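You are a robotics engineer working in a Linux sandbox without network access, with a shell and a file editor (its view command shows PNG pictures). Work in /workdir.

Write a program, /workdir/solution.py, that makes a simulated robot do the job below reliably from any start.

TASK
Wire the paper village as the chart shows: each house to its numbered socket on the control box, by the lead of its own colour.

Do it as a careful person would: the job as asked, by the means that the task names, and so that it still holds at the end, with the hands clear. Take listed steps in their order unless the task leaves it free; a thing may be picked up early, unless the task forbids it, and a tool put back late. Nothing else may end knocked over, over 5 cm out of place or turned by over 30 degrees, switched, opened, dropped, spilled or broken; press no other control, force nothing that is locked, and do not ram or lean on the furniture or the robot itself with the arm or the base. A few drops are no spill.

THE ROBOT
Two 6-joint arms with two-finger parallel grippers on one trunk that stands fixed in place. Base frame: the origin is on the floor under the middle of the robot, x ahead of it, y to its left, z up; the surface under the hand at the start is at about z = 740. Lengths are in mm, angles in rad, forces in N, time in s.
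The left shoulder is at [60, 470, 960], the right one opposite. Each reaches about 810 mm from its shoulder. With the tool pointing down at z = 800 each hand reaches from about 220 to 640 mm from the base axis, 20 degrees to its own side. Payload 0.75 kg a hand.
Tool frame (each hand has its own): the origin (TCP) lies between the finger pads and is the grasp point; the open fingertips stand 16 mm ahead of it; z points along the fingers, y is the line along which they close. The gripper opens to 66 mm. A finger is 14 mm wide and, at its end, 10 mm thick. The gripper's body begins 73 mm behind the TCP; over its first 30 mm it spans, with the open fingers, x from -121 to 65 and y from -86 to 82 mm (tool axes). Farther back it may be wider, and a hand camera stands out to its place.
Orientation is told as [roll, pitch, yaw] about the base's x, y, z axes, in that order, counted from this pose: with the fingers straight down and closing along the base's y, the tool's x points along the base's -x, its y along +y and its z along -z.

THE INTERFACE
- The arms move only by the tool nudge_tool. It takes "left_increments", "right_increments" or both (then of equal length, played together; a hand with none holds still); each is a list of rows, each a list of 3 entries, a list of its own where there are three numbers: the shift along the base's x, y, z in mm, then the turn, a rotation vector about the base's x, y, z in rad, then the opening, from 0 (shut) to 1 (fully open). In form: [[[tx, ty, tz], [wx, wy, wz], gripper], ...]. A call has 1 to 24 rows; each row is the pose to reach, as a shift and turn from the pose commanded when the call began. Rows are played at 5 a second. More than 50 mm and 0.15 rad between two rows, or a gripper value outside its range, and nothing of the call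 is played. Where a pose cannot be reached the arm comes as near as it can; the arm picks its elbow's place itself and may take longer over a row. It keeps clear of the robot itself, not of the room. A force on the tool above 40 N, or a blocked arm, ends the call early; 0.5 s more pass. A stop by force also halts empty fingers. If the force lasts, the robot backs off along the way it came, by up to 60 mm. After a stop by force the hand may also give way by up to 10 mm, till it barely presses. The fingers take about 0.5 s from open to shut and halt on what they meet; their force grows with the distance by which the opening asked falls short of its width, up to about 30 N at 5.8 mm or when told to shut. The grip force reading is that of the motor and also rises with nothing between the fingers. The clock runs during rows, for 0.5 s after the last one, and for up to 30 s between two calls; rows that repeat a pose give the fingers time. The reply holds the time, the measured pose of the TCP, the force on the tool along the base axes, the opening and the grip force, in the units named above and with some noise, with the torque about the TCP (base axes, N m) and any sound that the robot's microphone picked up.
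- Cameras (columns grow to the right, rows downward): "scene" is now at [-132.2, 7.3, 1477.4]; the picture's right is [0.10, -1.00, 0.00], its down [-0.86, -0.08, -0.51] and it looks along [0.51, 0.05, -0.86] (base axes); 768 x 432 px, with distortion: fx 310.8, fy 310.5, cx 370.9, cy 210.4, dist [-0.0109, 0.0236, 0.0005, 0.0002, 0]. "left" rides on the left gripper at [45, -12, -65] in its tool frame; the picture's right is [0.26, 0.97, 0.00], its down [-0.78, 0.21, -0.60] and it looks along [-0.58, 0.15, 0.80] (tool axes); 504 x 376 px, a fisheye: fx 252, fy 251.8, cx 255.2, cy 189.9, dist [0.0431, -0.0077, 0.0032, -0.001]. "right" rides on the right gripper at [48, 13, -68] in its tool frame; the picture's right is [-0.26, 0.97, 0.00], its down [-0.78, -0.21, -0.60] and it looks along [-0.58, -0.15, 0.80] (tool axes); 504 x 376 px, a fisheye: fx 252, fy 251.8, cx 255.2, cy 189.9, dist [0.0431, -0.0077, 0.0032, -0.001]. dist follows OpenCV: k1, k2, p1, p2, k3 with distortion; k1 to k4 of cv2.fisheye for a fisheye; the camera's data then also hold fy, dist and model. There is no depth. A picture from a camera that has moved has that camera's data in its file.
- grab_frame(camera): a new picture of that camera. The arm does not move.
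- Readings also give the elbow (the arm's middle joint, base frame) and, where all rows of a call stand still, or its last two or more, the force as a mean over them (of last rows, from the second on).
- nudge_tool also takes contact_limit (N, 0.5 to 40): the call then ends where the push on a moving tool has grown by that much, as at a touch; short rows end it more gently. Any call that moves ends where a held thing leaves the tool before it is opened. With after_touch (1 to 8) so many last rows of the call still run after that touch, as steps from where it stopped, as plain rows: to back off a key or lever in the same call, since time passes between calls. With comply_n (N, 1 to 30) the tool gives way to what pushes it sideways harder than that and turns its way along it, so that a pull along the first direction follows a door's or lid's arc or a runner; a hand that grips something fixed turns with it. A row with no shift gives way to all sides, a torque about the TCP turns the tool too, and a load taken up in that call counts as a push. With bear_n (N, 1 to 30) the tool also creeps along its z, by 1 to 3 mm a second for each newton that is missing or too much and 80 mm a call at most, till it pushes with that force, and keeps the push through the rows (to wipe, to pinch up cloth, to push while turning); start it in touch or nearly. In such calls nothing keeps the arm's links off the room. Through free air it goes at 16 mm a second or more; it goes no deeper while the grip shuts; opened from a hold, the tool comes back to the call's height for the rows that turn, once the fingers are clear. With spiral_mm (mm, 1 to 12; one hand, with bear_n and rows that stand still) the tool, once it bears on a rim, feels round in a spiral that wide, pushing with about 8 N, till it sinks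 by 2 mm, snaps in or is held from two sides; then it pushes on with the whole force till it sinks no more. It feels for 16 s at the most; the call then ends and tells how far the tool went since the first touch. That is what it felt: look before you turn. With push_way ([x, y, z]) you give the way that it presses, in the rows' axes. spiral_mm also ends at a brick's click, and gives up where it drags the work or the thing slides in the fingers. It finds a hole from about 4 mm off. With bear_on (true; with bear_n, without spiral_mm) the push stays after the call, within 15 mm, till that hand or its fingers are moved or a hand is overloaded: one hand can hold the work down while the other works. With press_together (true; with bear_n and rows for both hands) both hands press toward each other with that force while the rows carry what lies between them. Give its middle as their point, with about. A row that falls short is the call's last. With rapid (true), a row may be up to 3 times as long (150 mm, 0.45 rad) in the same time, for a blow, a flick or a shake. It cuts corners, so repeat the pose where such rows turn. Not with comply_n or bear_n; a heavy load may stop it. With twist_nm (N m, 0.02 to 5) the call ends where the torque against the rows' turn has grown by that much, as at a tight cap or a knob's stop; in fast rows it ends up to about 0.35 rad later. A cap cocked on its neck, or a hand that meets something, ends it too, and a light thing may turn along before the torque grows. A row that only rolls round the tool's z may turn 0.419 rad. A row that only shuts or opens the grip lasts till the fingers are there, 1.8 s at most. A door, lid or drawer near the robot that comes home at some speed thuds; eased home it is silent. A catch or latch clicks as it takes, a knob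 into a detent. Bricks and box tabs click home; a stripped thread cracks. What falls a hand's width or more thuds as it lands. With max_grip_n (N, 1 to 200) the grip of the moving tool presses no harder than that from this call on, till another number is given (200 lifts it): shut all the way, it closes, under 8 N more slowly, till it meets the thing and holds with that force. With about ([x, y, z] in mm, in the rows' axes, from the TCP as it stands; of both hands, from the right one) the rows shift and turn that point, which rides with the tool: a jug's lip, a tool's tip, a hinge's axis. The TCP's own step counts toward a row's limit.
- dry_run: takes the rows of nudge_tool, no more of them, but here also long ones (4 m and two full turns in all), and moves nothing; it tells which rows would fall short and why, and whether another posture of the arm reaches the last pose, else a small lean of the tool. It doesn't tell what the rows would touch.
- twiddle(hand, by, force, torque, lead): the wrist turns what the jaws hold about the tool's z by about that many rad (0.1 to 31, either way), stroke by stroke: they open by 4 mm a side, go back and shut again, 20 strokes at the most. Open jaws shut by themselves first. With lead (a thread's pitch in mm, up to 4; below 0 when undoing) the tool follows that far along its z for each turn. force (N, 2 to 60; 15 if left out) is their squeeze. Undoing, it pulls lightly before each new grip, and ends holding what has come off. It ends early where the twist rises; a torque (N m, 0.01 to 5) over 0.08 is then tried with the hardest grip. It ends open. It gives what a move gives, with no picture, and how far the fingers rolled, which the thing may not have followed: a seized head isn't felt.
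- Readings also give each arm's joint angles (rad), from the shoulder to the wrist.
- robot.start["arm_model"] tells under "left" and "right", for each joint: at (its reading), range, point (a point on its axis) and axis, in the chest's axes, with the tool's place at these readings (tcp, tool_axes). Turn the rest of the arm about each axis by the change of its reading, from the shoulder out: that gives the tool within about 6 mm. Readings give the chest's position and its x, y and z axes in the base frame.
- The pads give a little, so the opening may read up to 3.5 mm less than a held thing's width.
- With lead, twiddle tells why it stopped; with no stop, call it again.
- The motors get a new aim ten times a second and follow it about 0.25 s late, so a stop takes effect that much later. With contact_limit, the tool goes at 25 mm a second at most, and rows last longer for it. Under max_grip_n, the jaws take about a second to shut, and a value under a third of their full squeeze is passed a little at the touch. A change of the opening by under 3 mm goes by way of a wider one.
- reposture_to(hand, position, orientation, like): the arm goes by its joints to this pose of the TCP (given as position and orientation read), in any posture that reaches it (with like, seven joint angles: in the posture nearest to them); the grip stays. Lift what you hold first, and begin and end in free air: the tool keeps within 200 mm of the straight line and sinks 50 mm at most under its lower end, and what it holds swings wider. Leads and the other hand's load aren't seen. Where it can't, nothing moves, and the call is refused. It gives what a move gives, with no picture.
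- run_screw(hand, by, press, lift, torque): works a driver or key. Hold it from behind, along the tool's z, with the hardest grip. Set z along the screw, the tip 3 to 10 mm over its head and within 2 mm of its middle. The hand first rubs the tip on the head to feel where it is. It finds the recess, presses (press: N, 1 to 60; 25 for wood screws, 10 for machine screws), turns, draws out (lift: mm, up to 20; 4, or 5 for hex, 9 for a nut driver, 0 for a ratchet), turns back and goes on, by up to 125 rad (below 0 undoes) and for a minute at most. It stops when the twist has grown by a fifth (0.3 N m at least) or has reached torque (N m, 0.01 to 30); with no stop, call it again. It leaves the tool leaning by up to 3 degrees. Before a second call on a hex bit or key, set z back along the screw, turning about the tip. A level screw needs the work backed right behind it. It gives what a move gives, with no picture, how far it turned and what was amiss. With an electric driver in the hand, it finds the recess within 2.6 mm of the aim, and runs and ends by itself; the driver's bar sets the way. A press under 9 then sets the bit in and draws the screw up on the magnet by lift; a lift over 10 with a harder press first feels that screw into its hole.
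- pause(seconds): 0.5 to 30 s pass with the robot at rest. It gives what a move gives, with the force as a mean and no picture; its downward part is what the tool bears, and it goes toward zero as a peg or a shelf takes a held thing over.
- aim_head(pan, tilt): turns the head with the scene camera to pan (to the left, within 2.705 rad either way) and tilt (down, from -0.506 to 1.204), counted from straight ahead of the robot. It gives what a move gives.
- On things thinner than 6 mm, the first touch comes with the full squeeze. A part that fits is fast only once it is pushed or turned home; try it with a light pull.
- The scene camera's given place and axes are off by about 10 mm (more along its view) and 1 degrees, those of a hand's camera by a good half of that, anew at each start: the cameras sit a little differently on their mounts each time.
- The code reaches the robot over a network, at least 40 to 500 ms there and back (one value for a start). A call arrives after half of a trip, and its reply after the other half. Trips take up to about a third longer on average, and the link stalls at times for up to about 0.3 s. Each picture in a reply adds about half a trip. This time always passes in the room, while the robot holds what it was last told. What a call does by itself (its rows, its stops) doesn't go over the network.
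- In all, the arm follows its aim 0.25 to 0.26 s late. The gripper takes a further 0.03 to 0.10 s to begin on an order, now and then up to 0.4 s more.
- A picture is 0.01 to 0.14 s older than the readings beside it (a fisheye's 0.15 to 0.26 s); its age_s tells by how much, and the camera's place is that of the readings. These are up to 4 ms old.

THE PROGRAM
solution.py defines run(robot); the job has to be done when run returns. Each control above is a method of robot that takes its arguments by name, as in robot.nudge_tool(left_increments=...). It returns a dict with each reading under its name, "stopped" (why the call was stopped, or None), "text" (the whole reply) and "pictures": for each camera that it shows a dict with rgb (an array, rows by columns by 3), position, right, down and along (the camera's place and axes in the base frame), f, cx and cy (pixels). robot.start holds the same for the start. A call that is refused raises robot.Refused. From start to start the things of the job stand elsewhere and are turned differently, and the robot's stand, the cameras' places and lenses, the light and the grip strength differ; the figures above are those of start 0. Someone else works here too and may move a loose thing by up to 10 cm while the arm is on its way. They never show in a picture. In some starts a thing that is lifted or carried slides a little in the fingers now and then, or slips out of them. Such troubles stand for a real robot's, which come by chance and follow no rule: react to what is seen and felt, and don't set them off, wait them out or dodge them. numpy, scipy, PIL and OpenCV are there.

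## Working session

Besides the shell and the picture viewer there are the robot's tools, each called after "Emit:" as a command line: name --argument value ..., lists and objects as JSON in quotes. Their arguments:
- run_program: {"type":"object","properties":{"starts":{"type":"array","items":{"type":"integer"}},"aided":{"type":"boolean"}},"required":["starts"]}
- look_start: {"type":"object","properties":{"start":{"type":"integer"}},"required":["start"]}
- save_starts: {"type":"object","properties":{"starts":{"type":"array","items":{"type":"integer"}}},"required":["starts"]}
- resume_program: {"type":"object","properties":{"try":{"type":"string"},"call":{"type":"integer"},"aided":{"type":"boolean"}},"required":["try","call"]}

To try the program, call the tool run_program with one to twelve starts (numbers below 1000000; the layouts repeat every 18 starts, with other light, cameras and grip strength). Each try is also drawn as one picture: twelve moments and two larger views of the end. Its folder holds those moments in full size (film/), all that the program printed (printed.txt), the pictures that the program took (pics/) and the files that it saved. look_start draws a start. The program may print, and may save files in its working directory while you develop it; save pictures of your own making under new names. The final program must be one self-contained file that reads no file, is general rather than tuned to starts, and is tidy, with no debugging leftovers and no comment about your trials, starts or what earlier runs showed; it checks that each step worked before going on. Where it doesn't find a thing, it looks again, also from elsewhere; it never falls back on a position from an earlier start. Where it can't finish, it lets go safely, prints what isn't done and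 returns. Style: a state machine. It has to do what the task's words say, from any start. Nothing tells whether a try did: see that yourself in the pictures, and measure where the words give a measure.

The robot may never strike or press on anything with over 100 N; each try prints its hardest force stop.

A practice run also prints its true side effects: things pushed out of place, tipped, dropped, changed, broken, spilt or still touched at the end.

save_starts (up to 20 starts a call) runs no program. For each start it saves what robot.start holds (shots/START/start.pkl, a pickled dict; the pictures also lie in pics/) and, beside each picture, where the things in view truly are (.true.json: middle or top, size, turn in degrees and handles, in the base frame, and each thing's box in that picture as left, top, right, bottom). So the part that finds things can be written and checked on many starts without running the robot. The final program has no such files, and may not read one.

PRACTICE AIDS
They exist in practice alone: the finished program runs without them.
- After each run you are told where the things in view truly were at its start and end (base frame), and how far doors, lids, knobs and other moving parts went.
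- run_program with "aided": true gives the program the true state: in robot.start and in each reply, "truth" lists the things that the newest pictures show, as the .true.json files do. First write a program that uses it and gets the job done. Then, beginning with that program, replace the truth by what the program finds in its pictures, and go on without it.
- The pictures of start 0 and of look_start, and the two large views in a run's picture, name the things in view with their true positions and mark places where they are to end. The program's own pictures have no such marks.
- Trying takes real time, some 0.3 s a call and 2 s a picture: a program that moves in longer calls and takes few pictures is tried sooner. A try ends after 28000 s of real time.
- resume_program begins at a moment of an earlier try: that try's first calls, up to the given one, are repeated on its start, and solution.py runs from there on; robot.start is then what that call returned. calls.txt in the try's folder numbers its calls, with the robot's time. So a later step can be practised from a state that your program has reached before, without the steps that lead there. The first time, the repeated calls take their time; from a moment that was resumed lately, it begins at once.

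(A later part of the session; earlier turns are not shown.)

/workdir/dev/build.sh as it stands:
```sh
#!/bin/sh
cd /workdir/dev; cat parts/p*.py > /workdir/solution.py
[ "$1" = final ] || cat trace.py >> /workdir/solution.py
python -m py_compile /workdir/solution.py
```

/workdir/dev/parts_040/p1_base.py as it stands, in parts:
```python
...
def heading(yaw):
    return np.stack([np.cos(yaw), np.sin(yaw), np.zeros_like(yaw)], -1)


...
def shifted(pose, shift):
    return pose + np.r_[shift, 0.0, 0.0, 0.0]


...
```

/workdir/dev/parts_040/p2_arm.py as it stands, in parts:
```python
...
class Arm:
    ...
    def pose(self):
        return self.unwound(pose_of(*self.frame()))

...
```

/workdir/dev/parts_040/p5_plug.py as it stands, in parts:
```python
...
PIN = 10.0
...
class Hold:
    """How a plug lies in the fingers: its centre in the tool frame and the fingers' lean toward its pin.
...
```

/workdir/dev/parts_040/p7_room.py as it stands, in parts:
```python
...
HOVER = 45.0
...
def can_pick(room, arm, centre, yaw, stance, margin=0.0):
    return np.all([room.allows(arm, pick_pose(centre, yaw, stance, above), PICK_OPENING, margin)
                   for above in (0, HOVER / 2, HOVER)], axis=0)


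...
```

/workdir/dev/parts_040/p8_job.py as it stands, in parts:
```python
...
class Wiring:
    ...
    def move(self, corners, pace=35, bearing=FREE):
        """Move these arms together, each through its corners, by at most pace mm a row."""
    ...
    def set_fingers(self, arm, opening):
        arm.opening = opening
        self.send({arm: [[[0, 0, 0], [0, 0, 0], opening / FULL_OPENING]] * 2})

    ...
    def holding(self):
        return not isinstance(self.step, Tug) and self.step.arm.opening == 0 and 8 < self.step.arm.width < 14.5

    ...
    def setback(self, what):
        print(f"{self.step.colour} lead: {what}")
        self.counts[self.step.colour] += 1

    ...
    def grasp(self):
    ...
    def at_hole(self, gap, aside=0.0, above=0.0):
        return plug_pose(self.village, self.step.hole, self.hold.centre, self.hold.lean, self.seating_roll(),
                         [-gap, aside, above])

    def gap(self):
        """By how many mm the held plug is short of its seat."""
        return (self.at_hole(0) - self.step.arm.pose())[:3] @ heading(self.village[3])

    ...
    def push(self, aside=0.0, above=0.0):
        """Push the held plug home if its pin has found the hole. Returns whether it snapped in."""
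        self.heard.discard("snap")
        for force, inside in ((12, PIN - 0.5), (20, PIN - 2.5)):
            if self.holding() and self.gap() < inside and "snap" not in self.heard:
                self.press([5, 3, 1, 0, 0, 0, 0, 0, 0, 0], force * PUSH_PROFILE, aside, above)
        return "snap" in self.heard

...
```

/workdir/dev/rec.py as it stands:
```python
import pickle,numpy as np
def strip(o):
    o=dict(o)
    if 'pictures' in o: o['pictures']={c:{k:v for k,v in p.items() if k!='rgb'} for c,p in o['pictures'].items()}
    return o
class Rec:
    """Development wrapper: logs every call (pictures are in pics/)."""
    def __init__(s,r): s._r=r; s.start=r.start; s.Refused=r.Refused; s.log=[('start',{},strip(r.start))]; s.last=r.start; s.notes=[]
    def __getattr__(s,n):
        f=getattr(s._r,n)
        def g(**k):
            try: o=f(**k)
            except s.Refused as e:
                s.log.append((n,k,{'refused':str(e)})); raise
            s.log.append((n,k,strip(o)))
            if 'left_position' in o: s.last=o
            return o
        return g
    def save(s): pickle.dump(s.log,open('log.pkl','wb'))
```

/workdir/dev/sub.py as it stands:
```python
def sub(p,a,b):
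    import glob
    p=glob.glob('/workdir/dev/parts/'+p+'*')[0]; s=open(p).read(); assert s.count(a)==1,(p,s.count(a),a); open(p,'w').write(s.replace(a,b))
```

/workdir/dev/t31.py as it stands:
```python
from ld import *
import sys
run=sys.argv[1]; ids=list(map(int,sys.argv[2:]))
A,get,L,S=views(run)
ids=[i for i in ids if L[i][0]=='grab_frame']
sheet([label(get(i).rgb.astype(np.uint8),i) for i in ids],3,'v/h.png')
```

View /workdir/dev/v/h.png

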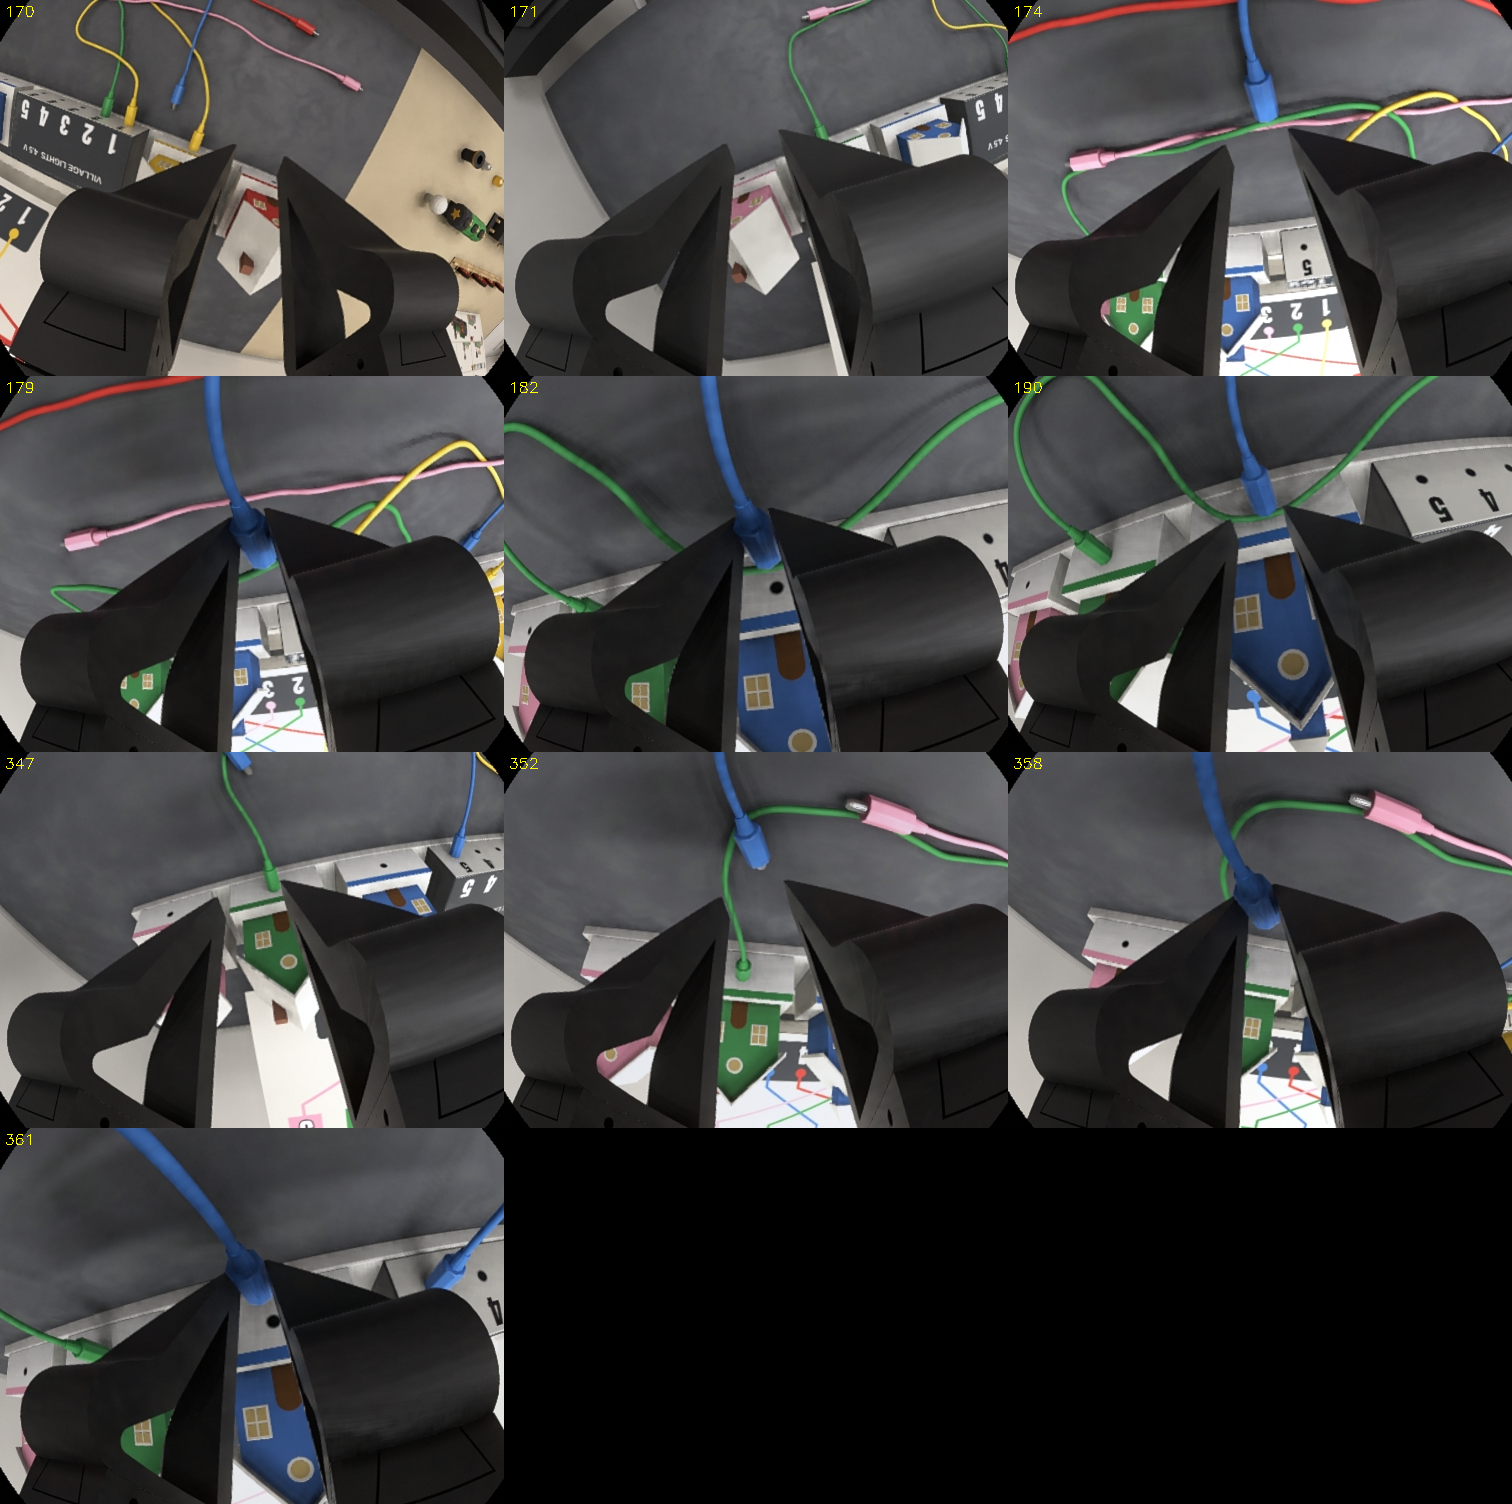

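```bash
cd /workdir/dev; cat ../runs/040_start156/printed.txt; grep -E "==|seat |ins [0-9]|!!|heard|press" ../runs/040_start156/trace.txt | awk '$1>=425 && $1<=570' | cut -c1-150 | head -70; python t31.py 040_start156 $(seq 430 449)
```

```text
304 red lead: plug not seen in its seat
313 push_home left yellow hole 2 gap 1.2
320 push ended early: stopped in row 7 (left hand): the arm was blocked; the commanded pose 
335 red lead: no plug where it can be picked up
546 push_home right red hole 5 gap 3.2
566 push_home right blue hole 7 gap 1.8
585 push_home right blue hole 6 gap 1.2
605 done: every house is wired to its socket
605 rounds 27 t 1212.1 cpu 228
427 t886 == approach right red hole 5 [ 281.7 -115.2  746.5] yaw 91 L0.71 stance [25.  0.] cost 26.8 cpu 191
430 t896 == grasp right red hole 5 [ 281.8 -117.4  752.5] yaw 86 L0.78 stance [25.  0.] cost 0.0 cpu 192
437 t906 == carry  cpu 193
438 t912 == insert  cpu 193
443 t919    press 3 gap 6.6 (0, 1)
444 t922    press 12.0 gap 1.6 (0, 1)
445 t925    press 20.0 gap 1.3 (0, 1)
445 t925 == let_go  cpu 194
448 t928    seat 5 red gap 3.75 
448 t928 == look_over_table  cpu 194
451 t932 == approach right pink hole 4 [328.3  81.6 746.5] yaw 88 L0.55 stance [25.  0.] cost 26.9 cpu 198
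454 t944 == grasp right pink hole 4 [329.8  81.8 746.5] yaw 86 L0.87 stance [25.  0.] cost 0.0 cpu 199
461 t954 == carry  cpu 199
462 t960 == insert  cpu 200
467 t967    press 3 gap 6.1 (0, 1)
468 t970    r 10 [456.5 -89.8 775.2  -0.1  25.6   0. ] e [ 0.3  0.2 -1.   0.1  0.1  0.1] F [-7.1 -5.3  3.5] w 11.5 heard: snap
468 t970    press 12.0 gap -0.3 (0, 1)
468 t970 == let_go  cpu 200
471 t973    seat 4 pink gap 0.75 
471 t973 == look_over_table  cpu 201
474 t977 == approach right pink hole 9 [ 292.7 -430.9  746.5] yaw -91 L0.61 stance [20.  0.] cost 13.0 cpu 202
477 t986 == grasp right pink hole 9 [ 291.7 -431.2  746.5] yaw -89 L0.81 stance [20.  0.] cost 0.9 cpu 203
482 t993 == carry  cpu 203
483 t1000 == insert  cpu 204
488 t1007    press 3 gap 6.0 (0, 1)
489 t1010    r 10 [ 453.6 -469.2  773.8   -0.    18.3   20. ] e [ 0.4 -0.8 -0.2  0.  -0.1  0.1] F [-5.   0.2  2.5] w 11.5 heard: snap
489 t1010    press 12.0 gap -0.4 (0, 1)
489 t1010 == let_go  cpu 205
492 t1013    seat 9 pink gap 0.25 
492 t1013 == look_over_table  cpu 205
495 t1018 == approach right green hole 3 [221.6  42.3 746.5] yaw 91 L0.58 stance [15. 15.] cost 40.7 cpu 207
498 t1029 == grasp right green hole 3 [223.2  43.7 746.5] yaw 91 L0.85 stance [15. 15.] cost 4.5 cpu 208
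503 t1036 == carry  cpu 208
505 t1044 == insert  cpu 209
510 t1051    press 3 gap 6.6 (0, 1)
511 t1054    r 10 [452.1 -53.7 779.4  -0.   16.5   0. ] e [ 1.4  0.2 -0.9 -0.2  0.2  0.3] F [-2.5 -2.7 -0.2] w 11.1 heard: snap
511 t1054    press 12.0 gap -1.4 (0, 1)
511 t1054 == let_go  cpu 209
514 t1057    seat 3 green gap 0.75 
514 t1057 == look_over_table  cpu 210
517 t1061 == approach right green hole 8 [ 228.  -459.5  746.5] yaw -89 L0.64 stance [ 20. -20.] cost 23.9 cpu 211
520 t1070 == grasp right green hole 8 [ 227.2 -460.1  746.5] yaw -91 L0.84 stance [ 20. -20.] cost 6.5 cpu 211
526 t1079 == carry  cpu 212
528 t1086 == insert  cpu 212
533 t1093    press 3 gap 6.9 (0, 1)
534 t1096    r 10 [ 455.4 -359.7  780.2   -0.    21.3   -5. ] e [-0.9  0.3 -1.   0.3 -0.3 -0.2] F [-6.8  1.1  4.5] w 11.5 heard: snap
534 t1096    press 12.0 gap 0.9 (0, 1)
534 t1096 == let_go  cpu 213
537 t1099    seat 8 green gap 1.75 
537 t1099 == look_over_table  cpu 213
537 t1099 == inspect  cpu 213
546 t1109    ins 0 red gap 0.75
546 t1109    ins 1 yellow gap 0.75
546 t1109    ins 7 blue gap 1.75
546 t1109    ins 8 green gap 1.25
546 t1109    ins 9 pink gap 0.5
546 t1109    ins 2 yellow gap 1.25
546 t1109    ins 3 green gap 0.5
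546 t1109    ins 4 pink gap 0.25
546 t1109    ins 5 red gap 3.25
546 t1109    ins 6 blue gap 1.0
546 t1109 == push_home right red hole 5 gap 3.2 cpu 216
554 t1128    r 10 [ 453.1 -125.7  774.    -0.    25.     0. ] e [-0.3 -0.1 -0.1 -0.1  0.2  0. ] F [-3.9 -1.3  1.7] w 11.6 heard: snap
554 t1128    press 12.0 gap 0.3 (0.0, 0.0)
554 t1128 == let_go  cpu 217
557 t1131    seat 5 red gap 0.75 
557 t1131 == look_over_table  cpu 217
557 t1131 == inspect  cpu 217
566 t1142    ins 0 red gap 1.25
566 t1142    ins 1 yellow gap 1.0
```

View /workdir/dev/v/h.png

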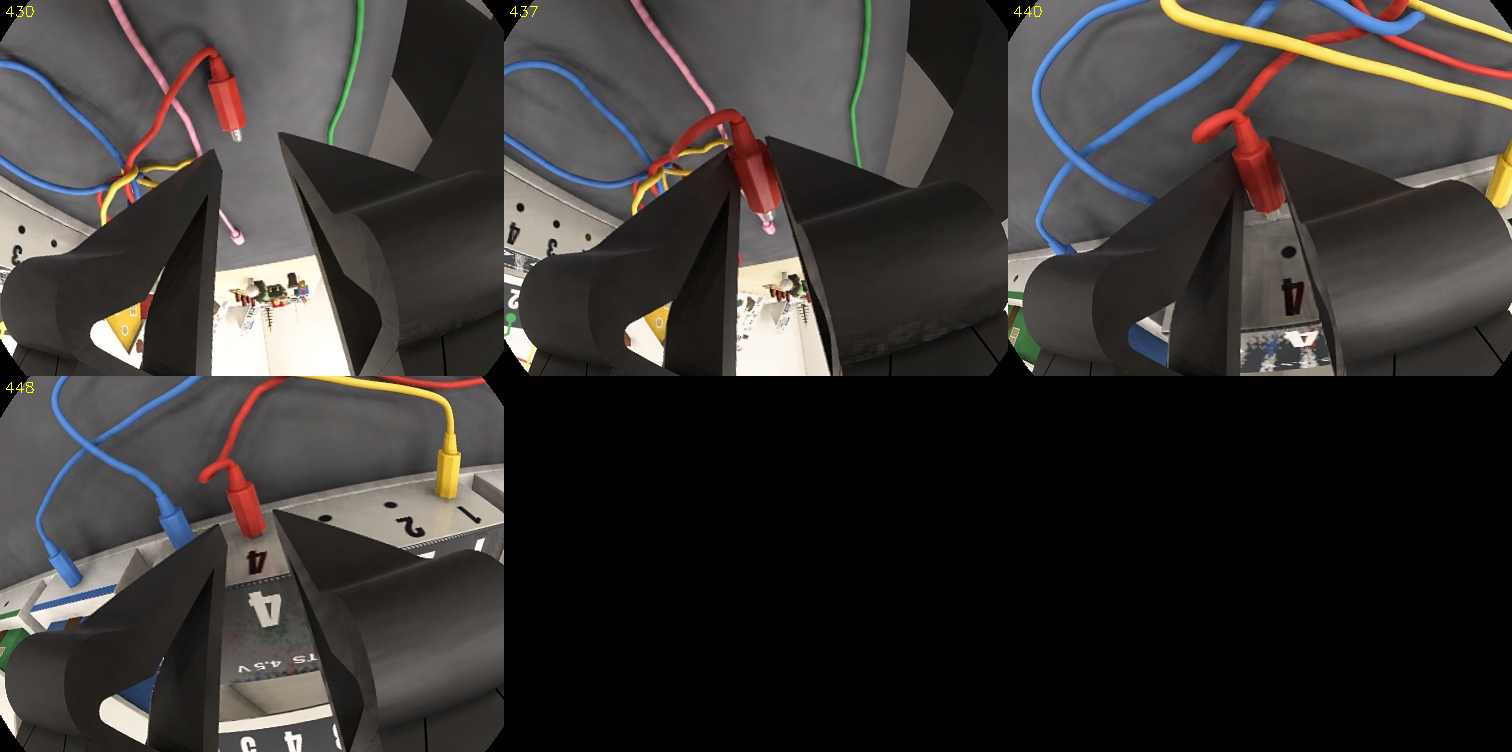

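```bash
cd /workdir/dev; grep -E "==|seat |!!|heard|press" ../runs/024_start44/trace.txt | awk '$1>=452 && $1<=482' | cut -c1-150; python t31.py 024_start44 $(seq 460 479)
```

```text
460 t848 == approach right blue hole 7 [ 388.6 -192.1  746.5] yaw -2 L0.68 stance [25.  0.] cost 5.8 cpu 180
463 t857 == grasp right blue hole 7 [ 389.9 -192.8  746.5] yaw -1 L0.79 stance [25.  0.] cost 0.0 cpu 181
468 t864 == carry  cpu 181
469 t866 == insert  cpu 182
474 t873    press 3 gap 4.4 (0, 0)
475 t876    press 12.0 gap -0.2 (0, 0)
476 t878    r 10 [ 455.9 -198.3  775.4    0.2   26.7    0. ] e [ 2.  -0.6 -0.1  0.1  0.1  0.2] F [-4.1 -2.5  4.1] w 11.8 heard: snap
476 t878    press 20.0 gap -2.0 (0, 0)
476 t878 == let_go  cpu 182
479 t881    seat 7 blue gap 5.5 (458,-112,774|91) (455,-200,772|95)
479 t881 !! blue lead: plug not seen in its seat
479 t881 == inspect  cpu 183Traceback (most recent call last):
  File "/workdir/dev/t31.py", line 6, in <module>
    sheet([label(get(i).rgb.astype(np.uint8),i) for i in ids],3,'v/h.png')
                 ~~~^^^
  File "/workdir/dev/ld.py", line 20, in get
    n,k,o=L[i]; side=side or k['camera']; p=dict(o['pictures'][side]); p['rgb']=cv2.imread(F[i] if i else run+'/pics/000_%s.png'%side)[:,:,::-1]
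                                                                                           ~^^^
KeyError: 460
```

View /workdir/dev/v/h.png

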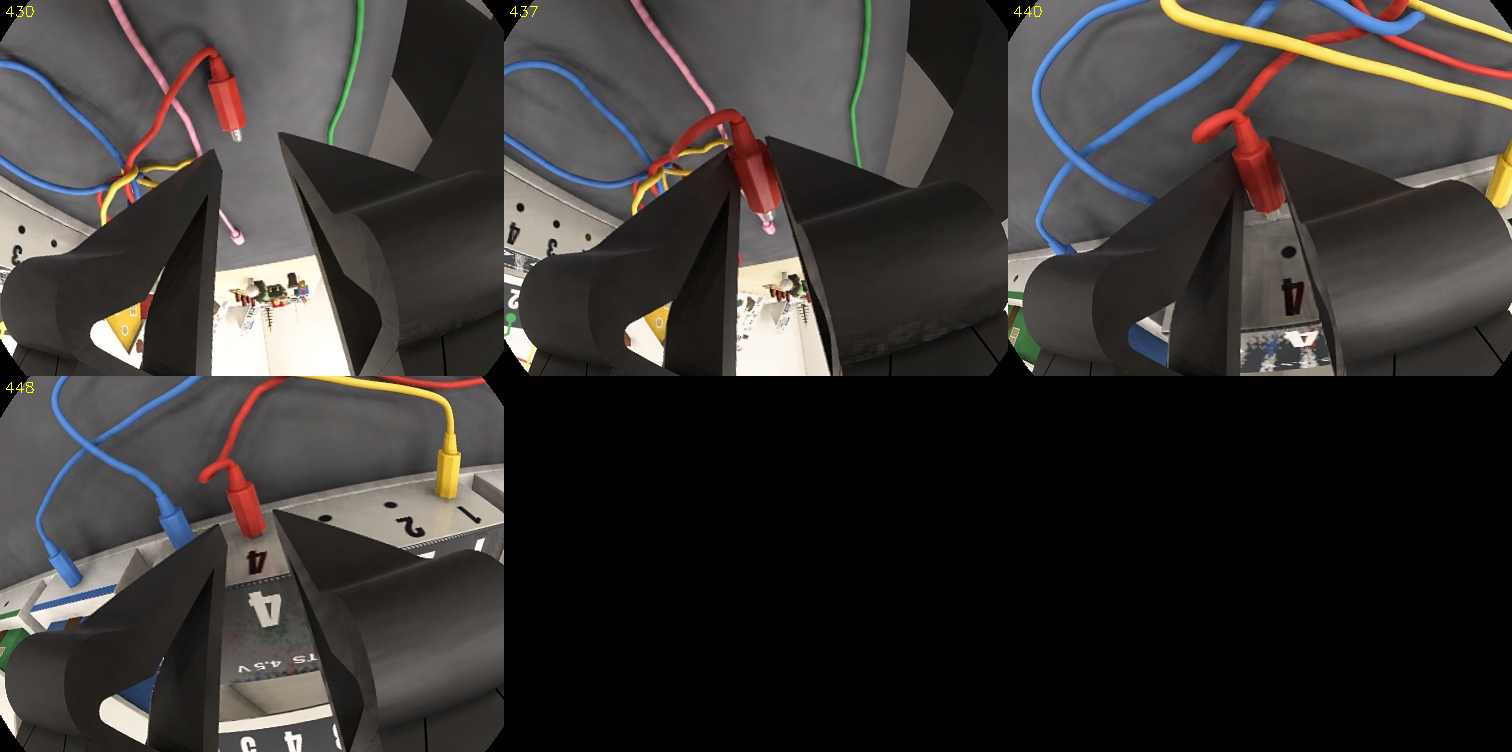

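```bash
cd /workdir/dev; ls ../runs/024_start44/pics | wc -l; ls ../runs/024_start44/pics | tail -3; cat trace.py; cat opts.py; cat hook_fault.py; df -h /workdir | tail -1
```

```text
0

# ---- development trace (not part of the final program)
import sys,time,pickle,traceback; sys.path.insert(0,'/workdir/dev')
from rec import Rec
np.set_printoptions(suppress=True,precision=1,linewidth=200)
exec(open('/workdir/dev/opts.py').read())
class Enough(Exception): pass
def run(robot):
    r=Rec(robot)
    if RESUME:
        import glob
        run_='/workdir/runs/'+RESUME[0]; L=pickle.load(open(run_+'/log.pkl','rb')); S=pickle.load(open(run_+'/snaps.pkl','rb')); now=r.start; r.start=L[0][2]; r.log[0]=('start',{},L[0][2])
    job=Wiring(r)
    if RESUME:
        F=dict(zip([i for i,l in enumerate(L) if l[0]=='grab_frame'],[f for f in sorted(glob.glob(run_+'/pics/*.png')) if '/000_' not in f]))
        A={a.side:a for a in job.arms}; sn=[s for s in S if s[1]=='read_chart'][0]; V=[]
        for a,e in zip(job.arms,sn[3]): a.errors=e
        for i in F:
            if i<=sn[0]:
                side=L[i][1]['camera']; p=dict(L[i][2]['pictures'][side]); p['rgb']=cv2.imread(F[i])[:,:,::-1]; V.append(View(A[side],p)); V[-1].holes=match_holes(V[-1],sn[2],8)
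        job.village=calibrate(job.arms,V,sn[2]); last=[l[2] for l in L[:RESUME[1]+1] if 'left_position' in l[2]][-1]
        for a,w in zip(job.arms,sn[4]): a.white=w; a.read(last); a.aim=a.pose(); a.opening=24.
        job.wanted=dict(zip(HOUSES+SOCKETS,'red yellow blue green pink yellow green pink red blue'.split())); job.find_village=lambda: job.inspect; r.last=last
    pass; f=open('trace.txt','w'); snaps=[]
    D=np.array([1,1,1,57.3,57.3,57.3])
    def T(*a): print('%d t%.0f'%(len(r.log)-1,r.last['time']),*a,file=f,flush=True)
    g=globals(); oprint=print
    def truth(c):
        tr=r.log[-1][2].get('truth',[]); return ' '.join('(%d,%d,%d|%d)'%(*t['centre'],t.get('tilt')) for t in tr if t['name']==c+' plug')
    def state(n):
        o=getattr(job,n)
        def w():
            s=job.step
            if r.last['time']>TMAX or (n=='look_over_table' and len(job.seated)>=NMAX): raise Enough()
            d=''
            if isinstance(s,Pick) and n in('approach','grasp'): d='%s %s hole %d %s yaw %.0f L%.2f stance %s cost %.1f'%(s.arm.side,s.colour,s.hole,s.plug.centre,np.degrees(s.plug.yaw),s.plug.likeness,np.degrees(s.stance),s.cost)
            if n=='push_home': d='%s %s hole %d gap %.1f'%(s.arm.side,s.colour,s.hole,s.gap); oprint(len(r.log)-1,'push_home',d)
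            if n=='tug': d='%s %s %s yaw %.0f -> %s stance %s cost %.1f'%(s.arm.side,s.colour,s.point,np.degrees(s.yaw),s.target[:2],np.degrees(s.stance),s.cost)
            T('==',n,d,'cpu %.0f'%time.process_time())
            snaps.append((len(r.log)-1,n,None if job.village is None else job.village.copy(),[a.errors.copy() for a in job.arms],[a.white for a in job.arms],set(job.seated)))
            if n=='read_chart': T(job.village*[1,1,1,57.3],[(len(a.sightings),a.errors*np.r_[[57.3]*6,1,1,1,[57.3]*3]) for a in job.arms])
            if n in('approach','tug'): T('   plugs',' '.join('%s(%d,%d,%d|%d %.2f)'%(p.colour[0],*p.centre[:2],p.centre[2]-746,np.degrees(p.yaw),p.likeness) for c in COLOURS for p in job.table.plugs(c)))
            return o()
        setattr(job,n,w)
    for n in [n for n in STATES.split() if hasattr(job,n)]: state(n)
    osend=job.send
    def send(rows):
        try: osend(rows)
        finally:
          o=r.last
          for a,p in rows.items():
            e=a.pose()-a.aim; e[3:]=wrap(e[3:])
            T('  ',a.side[0],len(p),a.aim*D,'e',e*D,'F',np.array(o.get(a.side+'_mean force',o[a.side+'_wrist_force'])),'w',a.width,*[l for l in o['text'].split('\n') if not l.startswith(('left_','right_','chest','head ','time','left j','right j','stops so'))])
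    job.send=send
    op=job.press
    def press(gaps,forces,*a): op(gaps,forces,*a); T('   press',max(forces),'gap %.1f'%job.gap(),a)
    job.press=press
    oh=Hold.measure
    def hi(s,v,c): oh(s,v,c); T('   hold',s.offsets*[1,1,1,57.3],'lean %.0f L%.2f'%(np.degrees(s.lean),s.likeness),'holes',list(map(int,v.holes)),truth(c))
    Hold.measure=hi
    os_=gap_of
    def so(v,vil,h,c):
        x=os_(v,vil,h,c)
        if job.step: T('   seat',h,c,'gap',x,truth(c))
        elif x is not None: T('   ins',h,c,'gap',x)
        return x
    g['gap_of']=so
    def pr(*a,**k):
        if 'file' in k: return oprint(*a,**k)
        if a[0]!='houses:' or ' '.join(a[1:6]+a[7:])!='red yellow blue green pink yellow green pink red blue': oprint(len(r.log)-1,*[str(x)[:70] for x in a])
        T('!!',*a)
    g['print']=pr
    if HOOK: exec(open('/workdir/dev/'+HOOK).read(),g); g['hook'](job,r,T)
    try: job.run()
    except Enough: print('cut',sorted(job.seated))
    except Exception: print(traceback.format_exc()[-900:])
    finally: r.save(); pickle.dump(snaps,open('snaps.pkl','wb')); print('rounds',job.counts['rounds'],'t',r.last['time'],'cpu %.0f'%time.process_time())
TMAX=2400; NMAX=11; RESUME=None
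STATES='find_village measure_arms read_chart look_over_table tug approach grasp put_back leave_lying carry insert push_home let_go lay_down recover inspect finish'
HOOK=None
def hook(job,r,T):
    """Drop the held plug on purpose at awkward places, to practise the recoveries."""
    rng=np.random.default_rng(int(abs(r.start['left_position'][0]*1000+r.start['right_position'][1]*10)))
    kinds=list(rng.permutation(['hang','top','face','mid']))[:3]; when=sorted(rng.choice([1,3,5,7,9],3,replace=False)); carry=job.carry
    def faulty():
        n=len(job.seated); arm=job.step.arm
        if when and n>=when[0] and job.holes_of(job.step.colour,True):
            when.pop(0); k=kinds.pop(0); a=from_village(job.village,HOLES[job.holes_of(job.step.colour,True)[0]]); y=np.clip(a[1]+np.clip(arm.pose()[1]-a[1],-130,130),-330,230); f=job.village[0]; lean=arm.pose()[4]
            goal={'hang':np.r_[f-290,y,800,np.clip(arm.pose()[3],-1.4,1.4),0.1,0],'top':np.r_[f+12,job.village[1]+np.clip(y-job.village[1],-60,60),830,0,lean,0],
                  'face':np.r_[f-28,a[1]+np.sign(y-a[1])*45,810,0,lean,0],'mid':np.r_[f-120,y,880,0.5,lean,0]}[k]
            try: job.travel({arm:goal},25)
            except Hindered as e: T('!! fault failed',k,e); return carry()
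            job.set_fingers(arm,24.); print('FAULT',k,job.step.colour); job.move({arm:[shifted(arm.pose(),60*UP)]},15); return job.look_over_table
        return carry()
    job.carry=faulty
/dev/vda        252G  5.7G   76G   7% /ls: cannot access '../runs/024_start44/pics': No such file or directory
ls: cannot access '../runs/024_start44/pics': No such file or directory
```

```bash
cd /workdir/dev; cat sub.py; python - <<'E'
from sub import sub
sub('p8','SEAT_GAP = 4.0\n','SEAT_GAP = 3.0\n')
sub('p7','HOVER = 45.0\n','HOVER = 45.0\nDRAW_BACK = 16.0\n')
sub('p8','''    def grasp(self):
        step, arm = self.step, self.step.arm
''','''    def grasp(self):
        """Grip the plug, draw its pin out from under whatever lies across it, and lift it."""
        step, arm = self.step, self.step.arm
''')
sub('p8','''        self.move({arm: [step.pose(HOVER)]}, 15)
        self.hold = Hold(step.stance[0])
''','''        back = -DRAW_BACK * heading(step.plug.yaw)
        if not can_pick(self.room, arm, step.plug.centre + back, step.plug.yaw, step.stance):
            back = np.zeros(3)
        self.move({arm: [shifted(step.pose(above), back) for above in (4, HOVER)]}, 15)
        self.hold = Hold(step.stance[0])
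''')
sub('p8','''        """Grip a plug that stands out from its seat, and push it in."""
''','''        """Grip a plug that stands out from its seat and push it in; every third time, take it out instead."""
''')
sub('p8','''        self.set_fingers(arm, 0)
        if self.push() or self.gap() < 4 or not self.holding():
            return self.let_go
        self.move({arm: [self.at_hole(PIN + 22)]}, 8)
        return self.insert
''','''        self.set_fingers(arm, 0)
        if self.holding() and self.counts[step.hole, "pushes"] % 3 == 0:
            return self.take_out
        if self.push() or self.gap() < 4 or not self.holding():
            return self.let_go
        self.move({arm: [self.at_hole(PIN + 22)]}, 8)
        return self.insert

    def take_out(self):
        """Draw out a plug that won't go home, to start afresh: a cable may be caught between it and its seat."""
        self.setback("plug won't go home")
        self.move({self.step.arm: [self.at_hole(PIN + 22)]}, 8)
        return self.lay_down
''')
sub('p8','DOUBTFUL_GAP[hole] + 0.6 * pushes and pushes < 5','DOUBTFUL_GAP[hole] + 0.6 * (pushes % 3) and pushes < 8')
E
cat > hook_gap.py <<'E'
def hook(job,r,T):
    """Pretend that the 2nd and 7th plug seated stand out by 3.5 mm until they have been taken out once."""
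    real=globals()['gap_of']; victims={}
    def fake(v,vil,h,c):
        x=real(v,vil,h,c)
        if job.step and len(job.seated) in (1,6) and len(job.seated) not in victims.values() and h not in victims: victims[h]=len(job.seated); print('VICTIM',h,c)
        if h in victims and x is not None and job.counts[h,'pushes']<3: return max(x,3.5)
        return x
    globals()['gap_of']=fake
E
sed -i "s/push_home let_go/push_home take_out let_go/; s/^HOOK=None/HOOK='hook_gap.py'/" opts.py; cat opts.py; ./build.sh
```

```text
def sub(p,a,b):
    import glob
    p=glob.glob('/workdir/dev/parts/'+p+'*')[0]; s=open(p).read(); assert s.count(a)==1,(p,s.count(a),a); open(p,'w').write(s.replace(a,b))
TMAX=2400; NMAX=11; RESUME=None
STATES='find_village measure_arms read_chart look_over_table tug approach grasp put_back leave_lying carry insert push_home take_out let_go lay_down recover inspect finish'
HOOK='hook_gap.py'
```

Emit:
run_program --starts '[125,44,112,156,90,98]'

```text
start 125: the program ran to its end; ended at 1042 s after 608 calls; force stops 0; side effects: none; picture: runs/041_start125/film.png
truly, at the start (base frame, mm): green lead middle [360.0, -141.0, 743.0]; green plug middle [405.0, 117.0, 746.0], turned -20.0 degrees; green plug middle [345.0, -403.0, 746.0], turned -1.0 degrees; red lead middle [248.0, -27.0, 743.0]; red plug middle [271.0, 235.0, 746.0], turned -5.0 degrees; red plug middle [225.0, -288.0, 746.0], turned -5.0 degrees; pink lead middle [323.0, 63.0, 743.0]; pink plug middle [311.0, 323.0, 747.0], turned 2.0 degrees; pink plug middle [322.0, -196.0, 747.0], turned -12.0 degrees; yellow lead middle [329.0, -13.0, 743.0]; yellow plug middle [357.0, 247.0, 747.0], turned -4.0 degrees; yellow plug middle [311.0, -276.0,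 747.0], turned -4.0 degrees; blue lead middle [422.0, 60.0, 743.0]; blue plug middle [415.0, 322.0, 746.0], turned 2.0 degrees; blue plug middle [428.0, -203.0, 746.0], turned 2.0 degrees; wiring chart middle [697.0, -121.0, 903.0], turned -91.0 degrees
truly, at the end (base frame, mm): green lead middle [356.0, -136.0, 753.0]; green plug middle [458.0, 46.0, 774.0], turned -94.0 degrees; green plug middle [458.0, -260.0, 774.0], turned 91.0 degrees; red lead middle [342.0, 124.0, 756.0]; red plug middle [458.0, 280.0, 774.0], turned -91.0 degrees; red plug middle [458.0, -26.0, 774.0], turned 87.0 degrees; pink lead middle [366.0, -174.0, 756.0]; pink plug middle [458.0, 10.0, 774.0], turned -90.0 degrees; pink plug middle [458.0, -370.0, 774.0], turned 89.0 degrees; yellow lead middle [342.0, 76.0, 752.0]; yellow plug middle [457.0, 170.0, 774.0], turned -93.0 degrees; yellow plug middle [458.0, 82.0, 774.0], turned 89.0 degrees; blue lead middle [326.0, -119.0, 756.0]; blue plug middle [457.0, -63.0, 774.0], turned 93.0 degrees; blue plug middle [458.0, -150.0, 774.0], turned -86.0 degrees; wiring chart middle [697.0, -121.0, 903.0], turned -91.0 degrees
102 VICTIM 3 green
102 green lead: plug not seen in its seat
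111 push_home left green hole 3 gap 3.5
119 push ended early: stopped in row 7 (left hand): the arm was blocked; the commanded pose 
122 green lead: plug not seen in its seat
131 push_home left green hole 3 gap 3.5
138 push ended early: stopped in row 7 (left hand): the arm was blocked; the commanded pose 
141 green lead: plug not seen in its seat
150 push_home left green hole 3 gap 3.5
155 green lead: plug won't go home
313 VICTIM 4 pink
313 pink lead: plug not seen in its seat
322 push_home left pink hole 4 gap 3.5
329 push ended early: stopped in row 7 (left hand): the arm was blocked; the commanded pose 
332 pink lead: plug not seen in its seat
341 push_home left pink hole 4 gap 3.5
351 push ended early: stopped in row 7 (left hand): the arm was blocked; the commanded pose 
354 pink lead: plug not seen in its seat
363 push_home left pink hole 4 gap 3.5
371 pink lead: plug won't go home
385 push_home left green hole 3 gap 1.8
394 push ended early: stopped in row 7 (left hand): the arm was blocked; the commanded pose 
440 pink lead: another lead came up with the plug
568 push_home left yellow hole 2 gap 2.0
587 push_home right blue hole 6 gap 1.2
608 done: every house is wired to its socket
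608 rounds 23 t 1042.0 cpu 243

start 44: the program ran to its end; ended at 1182 s after 607 calls; force stops 1, the hardest at 40 N; side effects: none; picture: runs/041_start44/film.png
truly, at the start (base frame, mm): green lead middle [243.0, -87.0, 743.0]; green plug middle [243.0, 176.0, 746.0], turned 0.0 degrees; green plug middle [244.0, -350.0, 746.0], turned 0.0 degrees; red lead middle [288.0, -84.0, 743.0]; red plug middle [298.0, 178.0, 746.0], turned -2.0 degrees; red plug middle [278.0, -347.0, 746.0], turned -2.0 degrees; pink lead middle [424.0, 31.0, 743.0]; pink plug middle [412.0, 293.0, 746.0], turned 3.0 degrees; pink plug middle [436.0, -232.0, 746.0], turned 3.0 degrees; yellow lead middle [340.0, -56.0, 743.0]; yellow plug middle [334.0, 206.0, 746.0], turned 2.0 degrees; yellow plug middle [346.0, -319.0, 746.0], turned 2.0 degrees; blue lead middle [404.0, -120.0, 743.0]; blue plug middle [385.0, 142.0, 746.0], turned 4.0 degrees; blue plug middle [423.0, -383.0, 746.0], turned 4.0 degrees; wiring chart middle [708.0, -94.0, 903.0], turned -93.0 degrees
truly, at the end (base frame, mm): green lead middle [341.0, -159.0, 791.0]; green plug middle [458.0, -4.0, 774.0], turned -91.0 degrees; green plug middle [458.0, -310.0, 774.0], turned -82.0 degrees; red lead middle [345.0, 64.0, 755.0]; red plug middle [458.0, 230.0, 774.0], turned -106.0 degrees; red plug middle [458.0, -76.0, 774.0], turned 91.0 degrees; pink lead middle [362.0, -228.0, 753.0]; pink plug middle [458.0, -40.0, 774.0], turned -90.0 degrees; pink plug middle [457.0, -420.0, 773.0], turned -93.0 degrees; yellow lead middle [341.0, 31.0, 751.0]; yellow plug middle [458.0, 120.0, 774.0], turned -90.0 degrees; yellow plug middle [458.0, 32.0, 774.0], turned 94.0 degrees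; blue lead middle [342.0, -169.0, 770.0]; blue plug middle [458.0, -112.0, 774.0], turned 90.0 degrees; blue plug middle [458.0, -200.0, 774.0], turned 90.0 degrees
52 blue lead: plug not gripped
97 push ended early: stopped in row 6 (left hand): the arm was blocked; the commanded pose 
128 VICTIM 9 pink
128 pink lead: plug not seen in its seat
137 push_home right pink hole 9 gap 3.5
147 pink lead: plug not seen in its seat
156 push_home right pink hole 9 gap 3.5
165 pink lead: plug not seen in its seat
174 push_home right pink hole 9 gap 3.5
179 pink lead: plug won't go home
254 blue lead: plug lies badly in the fingers
270 blue lead: another lead came up with the plug
292 hindered: stopped in row 1 (right hand): the force on the tool passed its limit 
342 blue lead: plug lies badly in the fingers
435 VICTIM 5 red
435 red lead: plug not seen in its seat
444 push_home right red hole 5 gap 3.5
455 red lead: plug not seen in its seat
464 push_home right red hole 5 gap 3.5
475 red lead: plug not seen in its seat
484 push_home right red hole 5 gap 3.5
491 red lead: plug won't go home
607 done: every house is wired to its socket
607 rounds 23 t 1182.0 cpu 258

start 112: the program ran to its end; ended at 1090 s after 527 calls; force stops 0; side effects: none; picture: runs/041_start112/film.png
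truly, at the start (base frame, mm): green lead middle [237.0, 3.0, 743.0]; green plug middle [236.0, 266.0, 746.0], turned 1.0 degrees; green plug middle [239.0, -260.0, 746.0], turned 1.0 degrees; red lead middle [280.0, -10.0, 743.0]; red plug middle [280.0, 253.0, 746.0], turned 0.0 degrees; red plug middle [281.0, -273.0, 746.0], turned 0.0 degrees; pink lead middle [318.0, -95.0, 743.0]; pink plug middle [320.0, 168.0, 746.0], turned 0.0 degrees; pink plug middle [315.0, -358.0, 746.0], turned 0.0 degrees; yellow lead middle [360.0, -55.0, 743.0]; yellow plug middle [354.0, 208.0, 746.0], turned 2.0 degrees; yellow plug middle [367.0, -317.0, 746.0], turned 2.0 degrees; blue lead middle [433.0, -66.0, 743.0]; blue plug middle [429.0, 196.0, 746.0], turned 1.0 degrees; blue plug middle [437.0, -329.0, 746.0], turned 1.0 degrees; wiring chart middle [697.0, -18.0, 903.0], turned -88.0 degrees
truly, at the end (base frame, mm): green lead middle [342.0, -101.0, 755.0]; green plug middle [458.0, 46.0, 774.0], turned -92.0 degrees; green plug middle [458.0, -260.0, 774.0], turned -89.0 degrees; red lead middle [342.0, 124.0, 754.0]; red plug middle [458.0, 280.0, 774.0], turned -90.0 degrees; red plug middle [458.0, -26.0, 774.0], turned 89.0 degrees; pink lead middle [371.0, -162.0, 757.0]; pink plug middle [458.0, 10.0, 774.0], turned -90.0 degrees; pink plug middle [458.0, -369.0, 774.0], turned 86.0 degrees; yellow lead middle [376.0, 40.0, 757.0]; yellow plug middle [458.0, 170.0, 774.0], turned 114.0 degrees; yellow plug middle [457.0, 81.0, 774.0], turned 93.0 degrees; blue lead middle [357.0, -53.0, 754.0]; blue plug middle [458.0, -62.0, 774.0], turned -89.0 degrees; blue plug middle [458.0, -150.0, 774.0], turned 90.0 degrees; wiring chart middle [697.0, -18.0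, 903.0], turned -88.0 degrees
36 blue lead: cable not gripped
55 blue lead: cable not gripped
123 VICTIM 6 blue
123 blue lead: plug not seen in its seat
132 push_home right blue hole 6 gap 3.5
141 push ended early: stopped in row 8 (right hand): the arm was blocked; the commanded pose
144 blue lead: plug not seen in its seat
153 push_home right blue hole 6 gap 3.5
161 push ended early: stopped in row 8 (right hand): the arm was blocked; the commanded pose
164 blue lead: plug not seen in its seat
173 push_home right blue hole 6 gap 3.5
179 blue lead: plug won't go home
336 VICTIM 5 red
336 red lead: plug not seen in its seat
345 push_home right red hole 5 gap 3.5
354 push ended early: stopped in row 7 (right hand): the arm was blocked; the commanded pose
357 red lead: plug not seen in its seat
366 push_home right red hole 5 gap 3.5
373 push ended early: stopped in row 7 (right hand): the arm was blocked; the commanded pose
376 red lead: plug not seen in its seat
385 push_home right red hole 5 gap 3.5
391 red lead: plug won't go home
507 push_home left green hole 3 gap 1.2
514 push ended early: stopped in row 8 (left hand): the arm was blocked; the commanded pose 
527 done: every house is wired to its socket
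527 rounds 19 t 1089.8 cpu 265

start 156: the program ran to its end; ended at 1127 s after 563 calls; force stops 0; side effects: none; picture: runs/041_start156/film.png
truly, at the start (base frame, mm): green lead middle [228.0, -221.0, 743.0]; green plug middle [224.0, 42.0, 746.0], turned 1.0 degrees; green plug middle [232.0, -484.0, 746.0], turned 1.0 degrees; red lead middle [405.0, -272.0, 743.0]; red plug middle [440.0, -11.0, 747.0], turned -8.0 degrees; red plug middle [366.0, -533.0, 747.0], turned -8.0 degrees; pink lead middle [312.0, -182.0, 743.0]; pink plug middle [330.0, 80.0, 746.0], turned -4.0 degrees; pink plug middle [293.0, -444.0, 746.0], turned -4.0 degrees; yellow lead middle [403.0, -238.0, 743.0]; yellow plug middle [382.0, 11.0, 746.0], turned 2.0 degrees; yellow plug middle [419.0, -484.0, 747.0], turned -20.0 degrees; blue lead middle [391.0, -150.0, 744.0]; blue plug middle [394.0, 111.0, 746.0], turned -5.0 degrees; blue plug middle [381.0, -410.0, 750.0], turned 4.0 degrees
truly, at the end (base frame, mm): green lead middle [342.0, -207.0, 754.0]; green plug middle [458.0, -54.0, 774.0], turned -91.0 degrees; green plug middle [458.0, -360.0, 773.0], turned -99.0 degrees; red lead middle [399.0, -26.0, 762.0]; red plug middle [457.0, 179.0, 774.0], turned 94.0 degrees; red plug middle [458.0, -126.0, 774.0], turned 89.0 degrees; pink lead middle [366.0, -273.0, 752.0]; pink plug middle [457.0, -90.0, 773.0], turned -82.0 degrees; yellow lead middle [354.0, -29.0, 755.0]; yellow plug middle [458.0, 70.0, 774.0], turned -88.0 degrees; yellow plug middle [458.0, -18.0, 774.0], turned 90.0 degrees; blue lead middle [394.0, -137.0, 763.0]; blue plug middle [458.0, -162.0, 774.0], turned -89.0 degrees; blue plug middle [458.0, -250.0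, 774.0], turned -91.0 degrees
86 VICTIM 2 yellow
86 yellow lead: plug not seen in its seat
95 push_home left yellow hole 2 gap 3.5
103 push ended early: stopped in row 6 (left hand): the arm was blocked; the commanded pose 
106 yellow lead: plug didn't go in
143 yellow lead: plug not seen in its seat
152 push_home left yellow hole 2 gap 3.5
160 push ended early: stopped in row 6 (left hand): the arm was blocked; the commanded pose 
163 yellow lead: plug didn't go in
197 yellow lead: plug not seen in its seat
206 push_home left yellow hole 2 gap 3.5
211 yellow lead: plug won't go home
394 VICTIM 9 pink
394 pink lead: plug not seen in its seat
403 push_home right pink hole 9 gap 3.5
413 pink lead: plug not seen in its seat
422 push_home right pink hole 9 gap 3.5
432 pink lead: plug not seen in its seat
441 push_home right pink hole 9 gap 3.5
446 pink lead: plug won't go home
563 done: every house is wired to its socket
563 rounds 22 t 1127.0 cpu 239

start 90: the program ran to its end; ended at 1764 s after 947 calls; force stops 1, the hardest at 40 N; side effects: none; picture: runs/041_start90/film.png
truly, at the start (base frame, mm): green lead middle [228.0, -10.0, 743.0]; green plug middle [230.0, 253.0, 746.0], turned 0.0 degrees; green plug middle [226.0, -273.0, 746.0], turned 0.0 degrees; red lead middle [382.0, -164.0, 743.0]; red plug middle [422.0, 94.0, 746.0], turned -1.0 degrees; red plug middle [331.0, -421.0, 746.0], turned -11.0 degrees; pink lead middle [370.0, 73.0, 743.0]; pink plug middle [421.0, 330.0, 747.0], turned -9.0 degrees; pink plug middle [316.0, -182.0, 746.0], turned -2.0 degrees; yellow lead middle [323.0, -30.0, 743.0]; yellow plug middle [292.0, 229.0, 746.0], turned 10.0 degrees; yellow plug middle [372.0, -288.0, 746.0], turned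 6.0 degrees; blue lead middle [432.0, -84.0, 743.0]; blue plug middle [443.0, 179.0, 746.0], turned -1.0 degrees; blue plug middle [421.0, -346.0, 746.0], turned -2.0 degrees; wiring chart middle [683.0, -10.0, 903.0], turned -91.0 degrees
truly, at the end (base frame, mm): green lead middle [341.0, -104.0, 757.0]; green plug middle [458.0, 46.0, 774.0], turned -90.0 degrees; green plug middle [457.0, -260.0, 775.0], turned -80.0 degrees; red lead middle [379.0, 77.0, 754.0]; red plug middle [457.0, 279.0, 774.0], turned -87.0 degrees; red plug middle [458.0, -26.0, 774.0], turned 90.0 degrees; pink lead middle [362.0, -179.0, 756.0]; pink plug middle [458.0, 10.0, 774.0], turned 90.0 degrees; yellow lead middle [384.0, 35.0, 761.0]; yellow plug middle [458.0, 170.0, 774.0], turned 90.0 degrees; yellow plug middle [457.0, 82.0, 774.0], turned 94.0 degrees; blue lead middle [329.0, -76.0, 751.0]; blue plug middle [457.0, -62.0, 774.0], turned -86.0 degrees; blue plug middle [458.0, -150.0, 774.0], turned 90.0 degrees; wiring chart middle [683.0, -10.0, 903.0], turned -91.0 degrees
70 blue lead: plug lies badly in the fingers
96 VICTIM 6 blue
96 blue lead: plug not seen in its seat
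105 push_home right blue hole 6 gap 3.5
114 push ended early: stopped in row 8 (right hand): the arm was blocked; the commanded pose
124 blue lead: plug not seen in its seat
133 push_home right blue hole 6 gap 3.5
145 blue lead: plug not seen in its seat
154 push_home right blue hole 6 gap 3.5
159 blue lead: plug won't go home
255 pink lead: plug not gripped
264 pink lead: no plug where it can be picked up
325 hindered: stopped in row 6 (left hand): the force on the tool passed its limit a
399 VICTIM 9 pink
399 pink lead: plug not seen in its seat
408 push_home right pink hole 9 gap 3.5
417 pink lead: plug not seen in its seat
426 push_home right pink hole 9 gap 3.5
435 pink lead: plug not seen in its seat
444 push_home right pink hole 9 gap 3.5
449 pink lead: plug won't go home
515 pink lead: another lead came up with the plug
549 pink lead: another lead came up with the plug
619 pink lead: no plug where it can be picked up
651 push_home right pink hole 9 gap 1.8
694 pink lead: no plug where it can be picked up
716 push ended early: stopped in row 7 (left hand): the arm was blocked; the commanded pose 
719 pink lead: plug not seen in its seat
728 push_home left red hole 0 gap 1.8
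750 pink lead: no plug where it can be picked up
765 pink lead: no plug where it can be picked up
799 pink lead: no plug where it can be picked up
811 pink lead: no plug where it can be picked up
928 push_home left yellow hole 1 gap 1.8
947 done: every house is wired to its socket
947 rounds 42 t 1764.3 cpu 370

start 98: the program ran to its end; ended at 1183 s after 517 calls; force stops 0; side effects: none; picture: runs/041_start98/film.png
truly, at the start (base frame, mm): green lead middle [243.0, -87.0, 743.0]; green plug middle [243.0, 176.0, 746.0], turned 0.0 degrees; green plug middle [244.0, -350.0, 746.0], turned 0.0 degrees; red lead middle [288.0, -84.0, 743.0]; red plug middle [298.0, 178.0, 746.0], turned -2.0 degrees; red plug middle [278.0, -347.0, 746.0], turned -2.0 degrees; pink lead middle [424.0, 31.0, 743.0]; pink plug middle [412.0, 293.0, 746.0], turned 3.0 degrees; pink plug middle [436.0, -232.0, 746.0], turned 3.0 degrees; yellow lead middle [340.0, -56.0, 743.0]; yellow plug middle [334.0, 206.0, 746.0], turned 2.0 degrees; yellow plug middle [346.0, -319.0, 746.0], turned 2.0 degrees; blue lead middle [404.0, -120.0, 743.0]; blue plug middle [385.0, 142.0, 746.0], turned 4.0 degrees; blue plug middle [423.0, -383.0, 746.0], turned 4.0 degrees; wiring chart middle [708.0, -94.0, 903.0], turned -93.0 degrees
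truly, at the end (base frame, mm): green lead middle [354.0, -125.0, 758.0]; green plug middle [458.0, -4.0, 774.0], turned -90.0 degrees; green plug middle [458.0, -310.0, 774.0], turned -99.0 degrees; red lead middle [350.0, 50.0, 757.0]; red plug middle [458.0, 230.0, 774.0], turned -87.0 degrees; red plug middle [457.0, -77.0, 774.0], turned 89.0 degrees; pink lead middle [366.0, -229.0, 755.0]; pink plug middle [457.0, -40.0, 774.0], turned 88.0 degrees; yellow lead middle [352.0, 30.0, 752.0]; yellow plug middle [458.0, 120.0, 774.0], turned -80.0 degrees; yellow plug middle [458.0, 31.0, 774.0], turned 90.0 degrees; blue lead middle [354.0, -106.0, 752.0]; blue plug middle [457.0, -112.0, 773.0], turned -89.0 degrees; blue plug middle [458.0, -200.0, 774.0], turned -91.0 degrees
111 VICTIM 7 blue
111 blue lead: plug not seen in its seat
120 push_home right blue hole 7 gap 3.5
130 blue lead: plug not seen in its seat
139 push_home right blue hole 7 gap 3.5
156 blue lead: plug not seen in its seat
165 push_home right blue hole 7 gap 3.5
171 blue lead: plug won't go home
344 VICTIM 5 red
344 red lead: plug not seen in its seat
353 push_home right red hole 5 gap 3.5
366 red lead: plug not seen in its seat
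375 push_home right red hole 5 gap 3.5
387 red lead: plug not seen in its seat
396 push_home right red hole 5 gap 3.5
403 red lead: plug won't go home
517 done: every house is wired to its socket
517 rounds 17 t 1182.5 cpu 257
```

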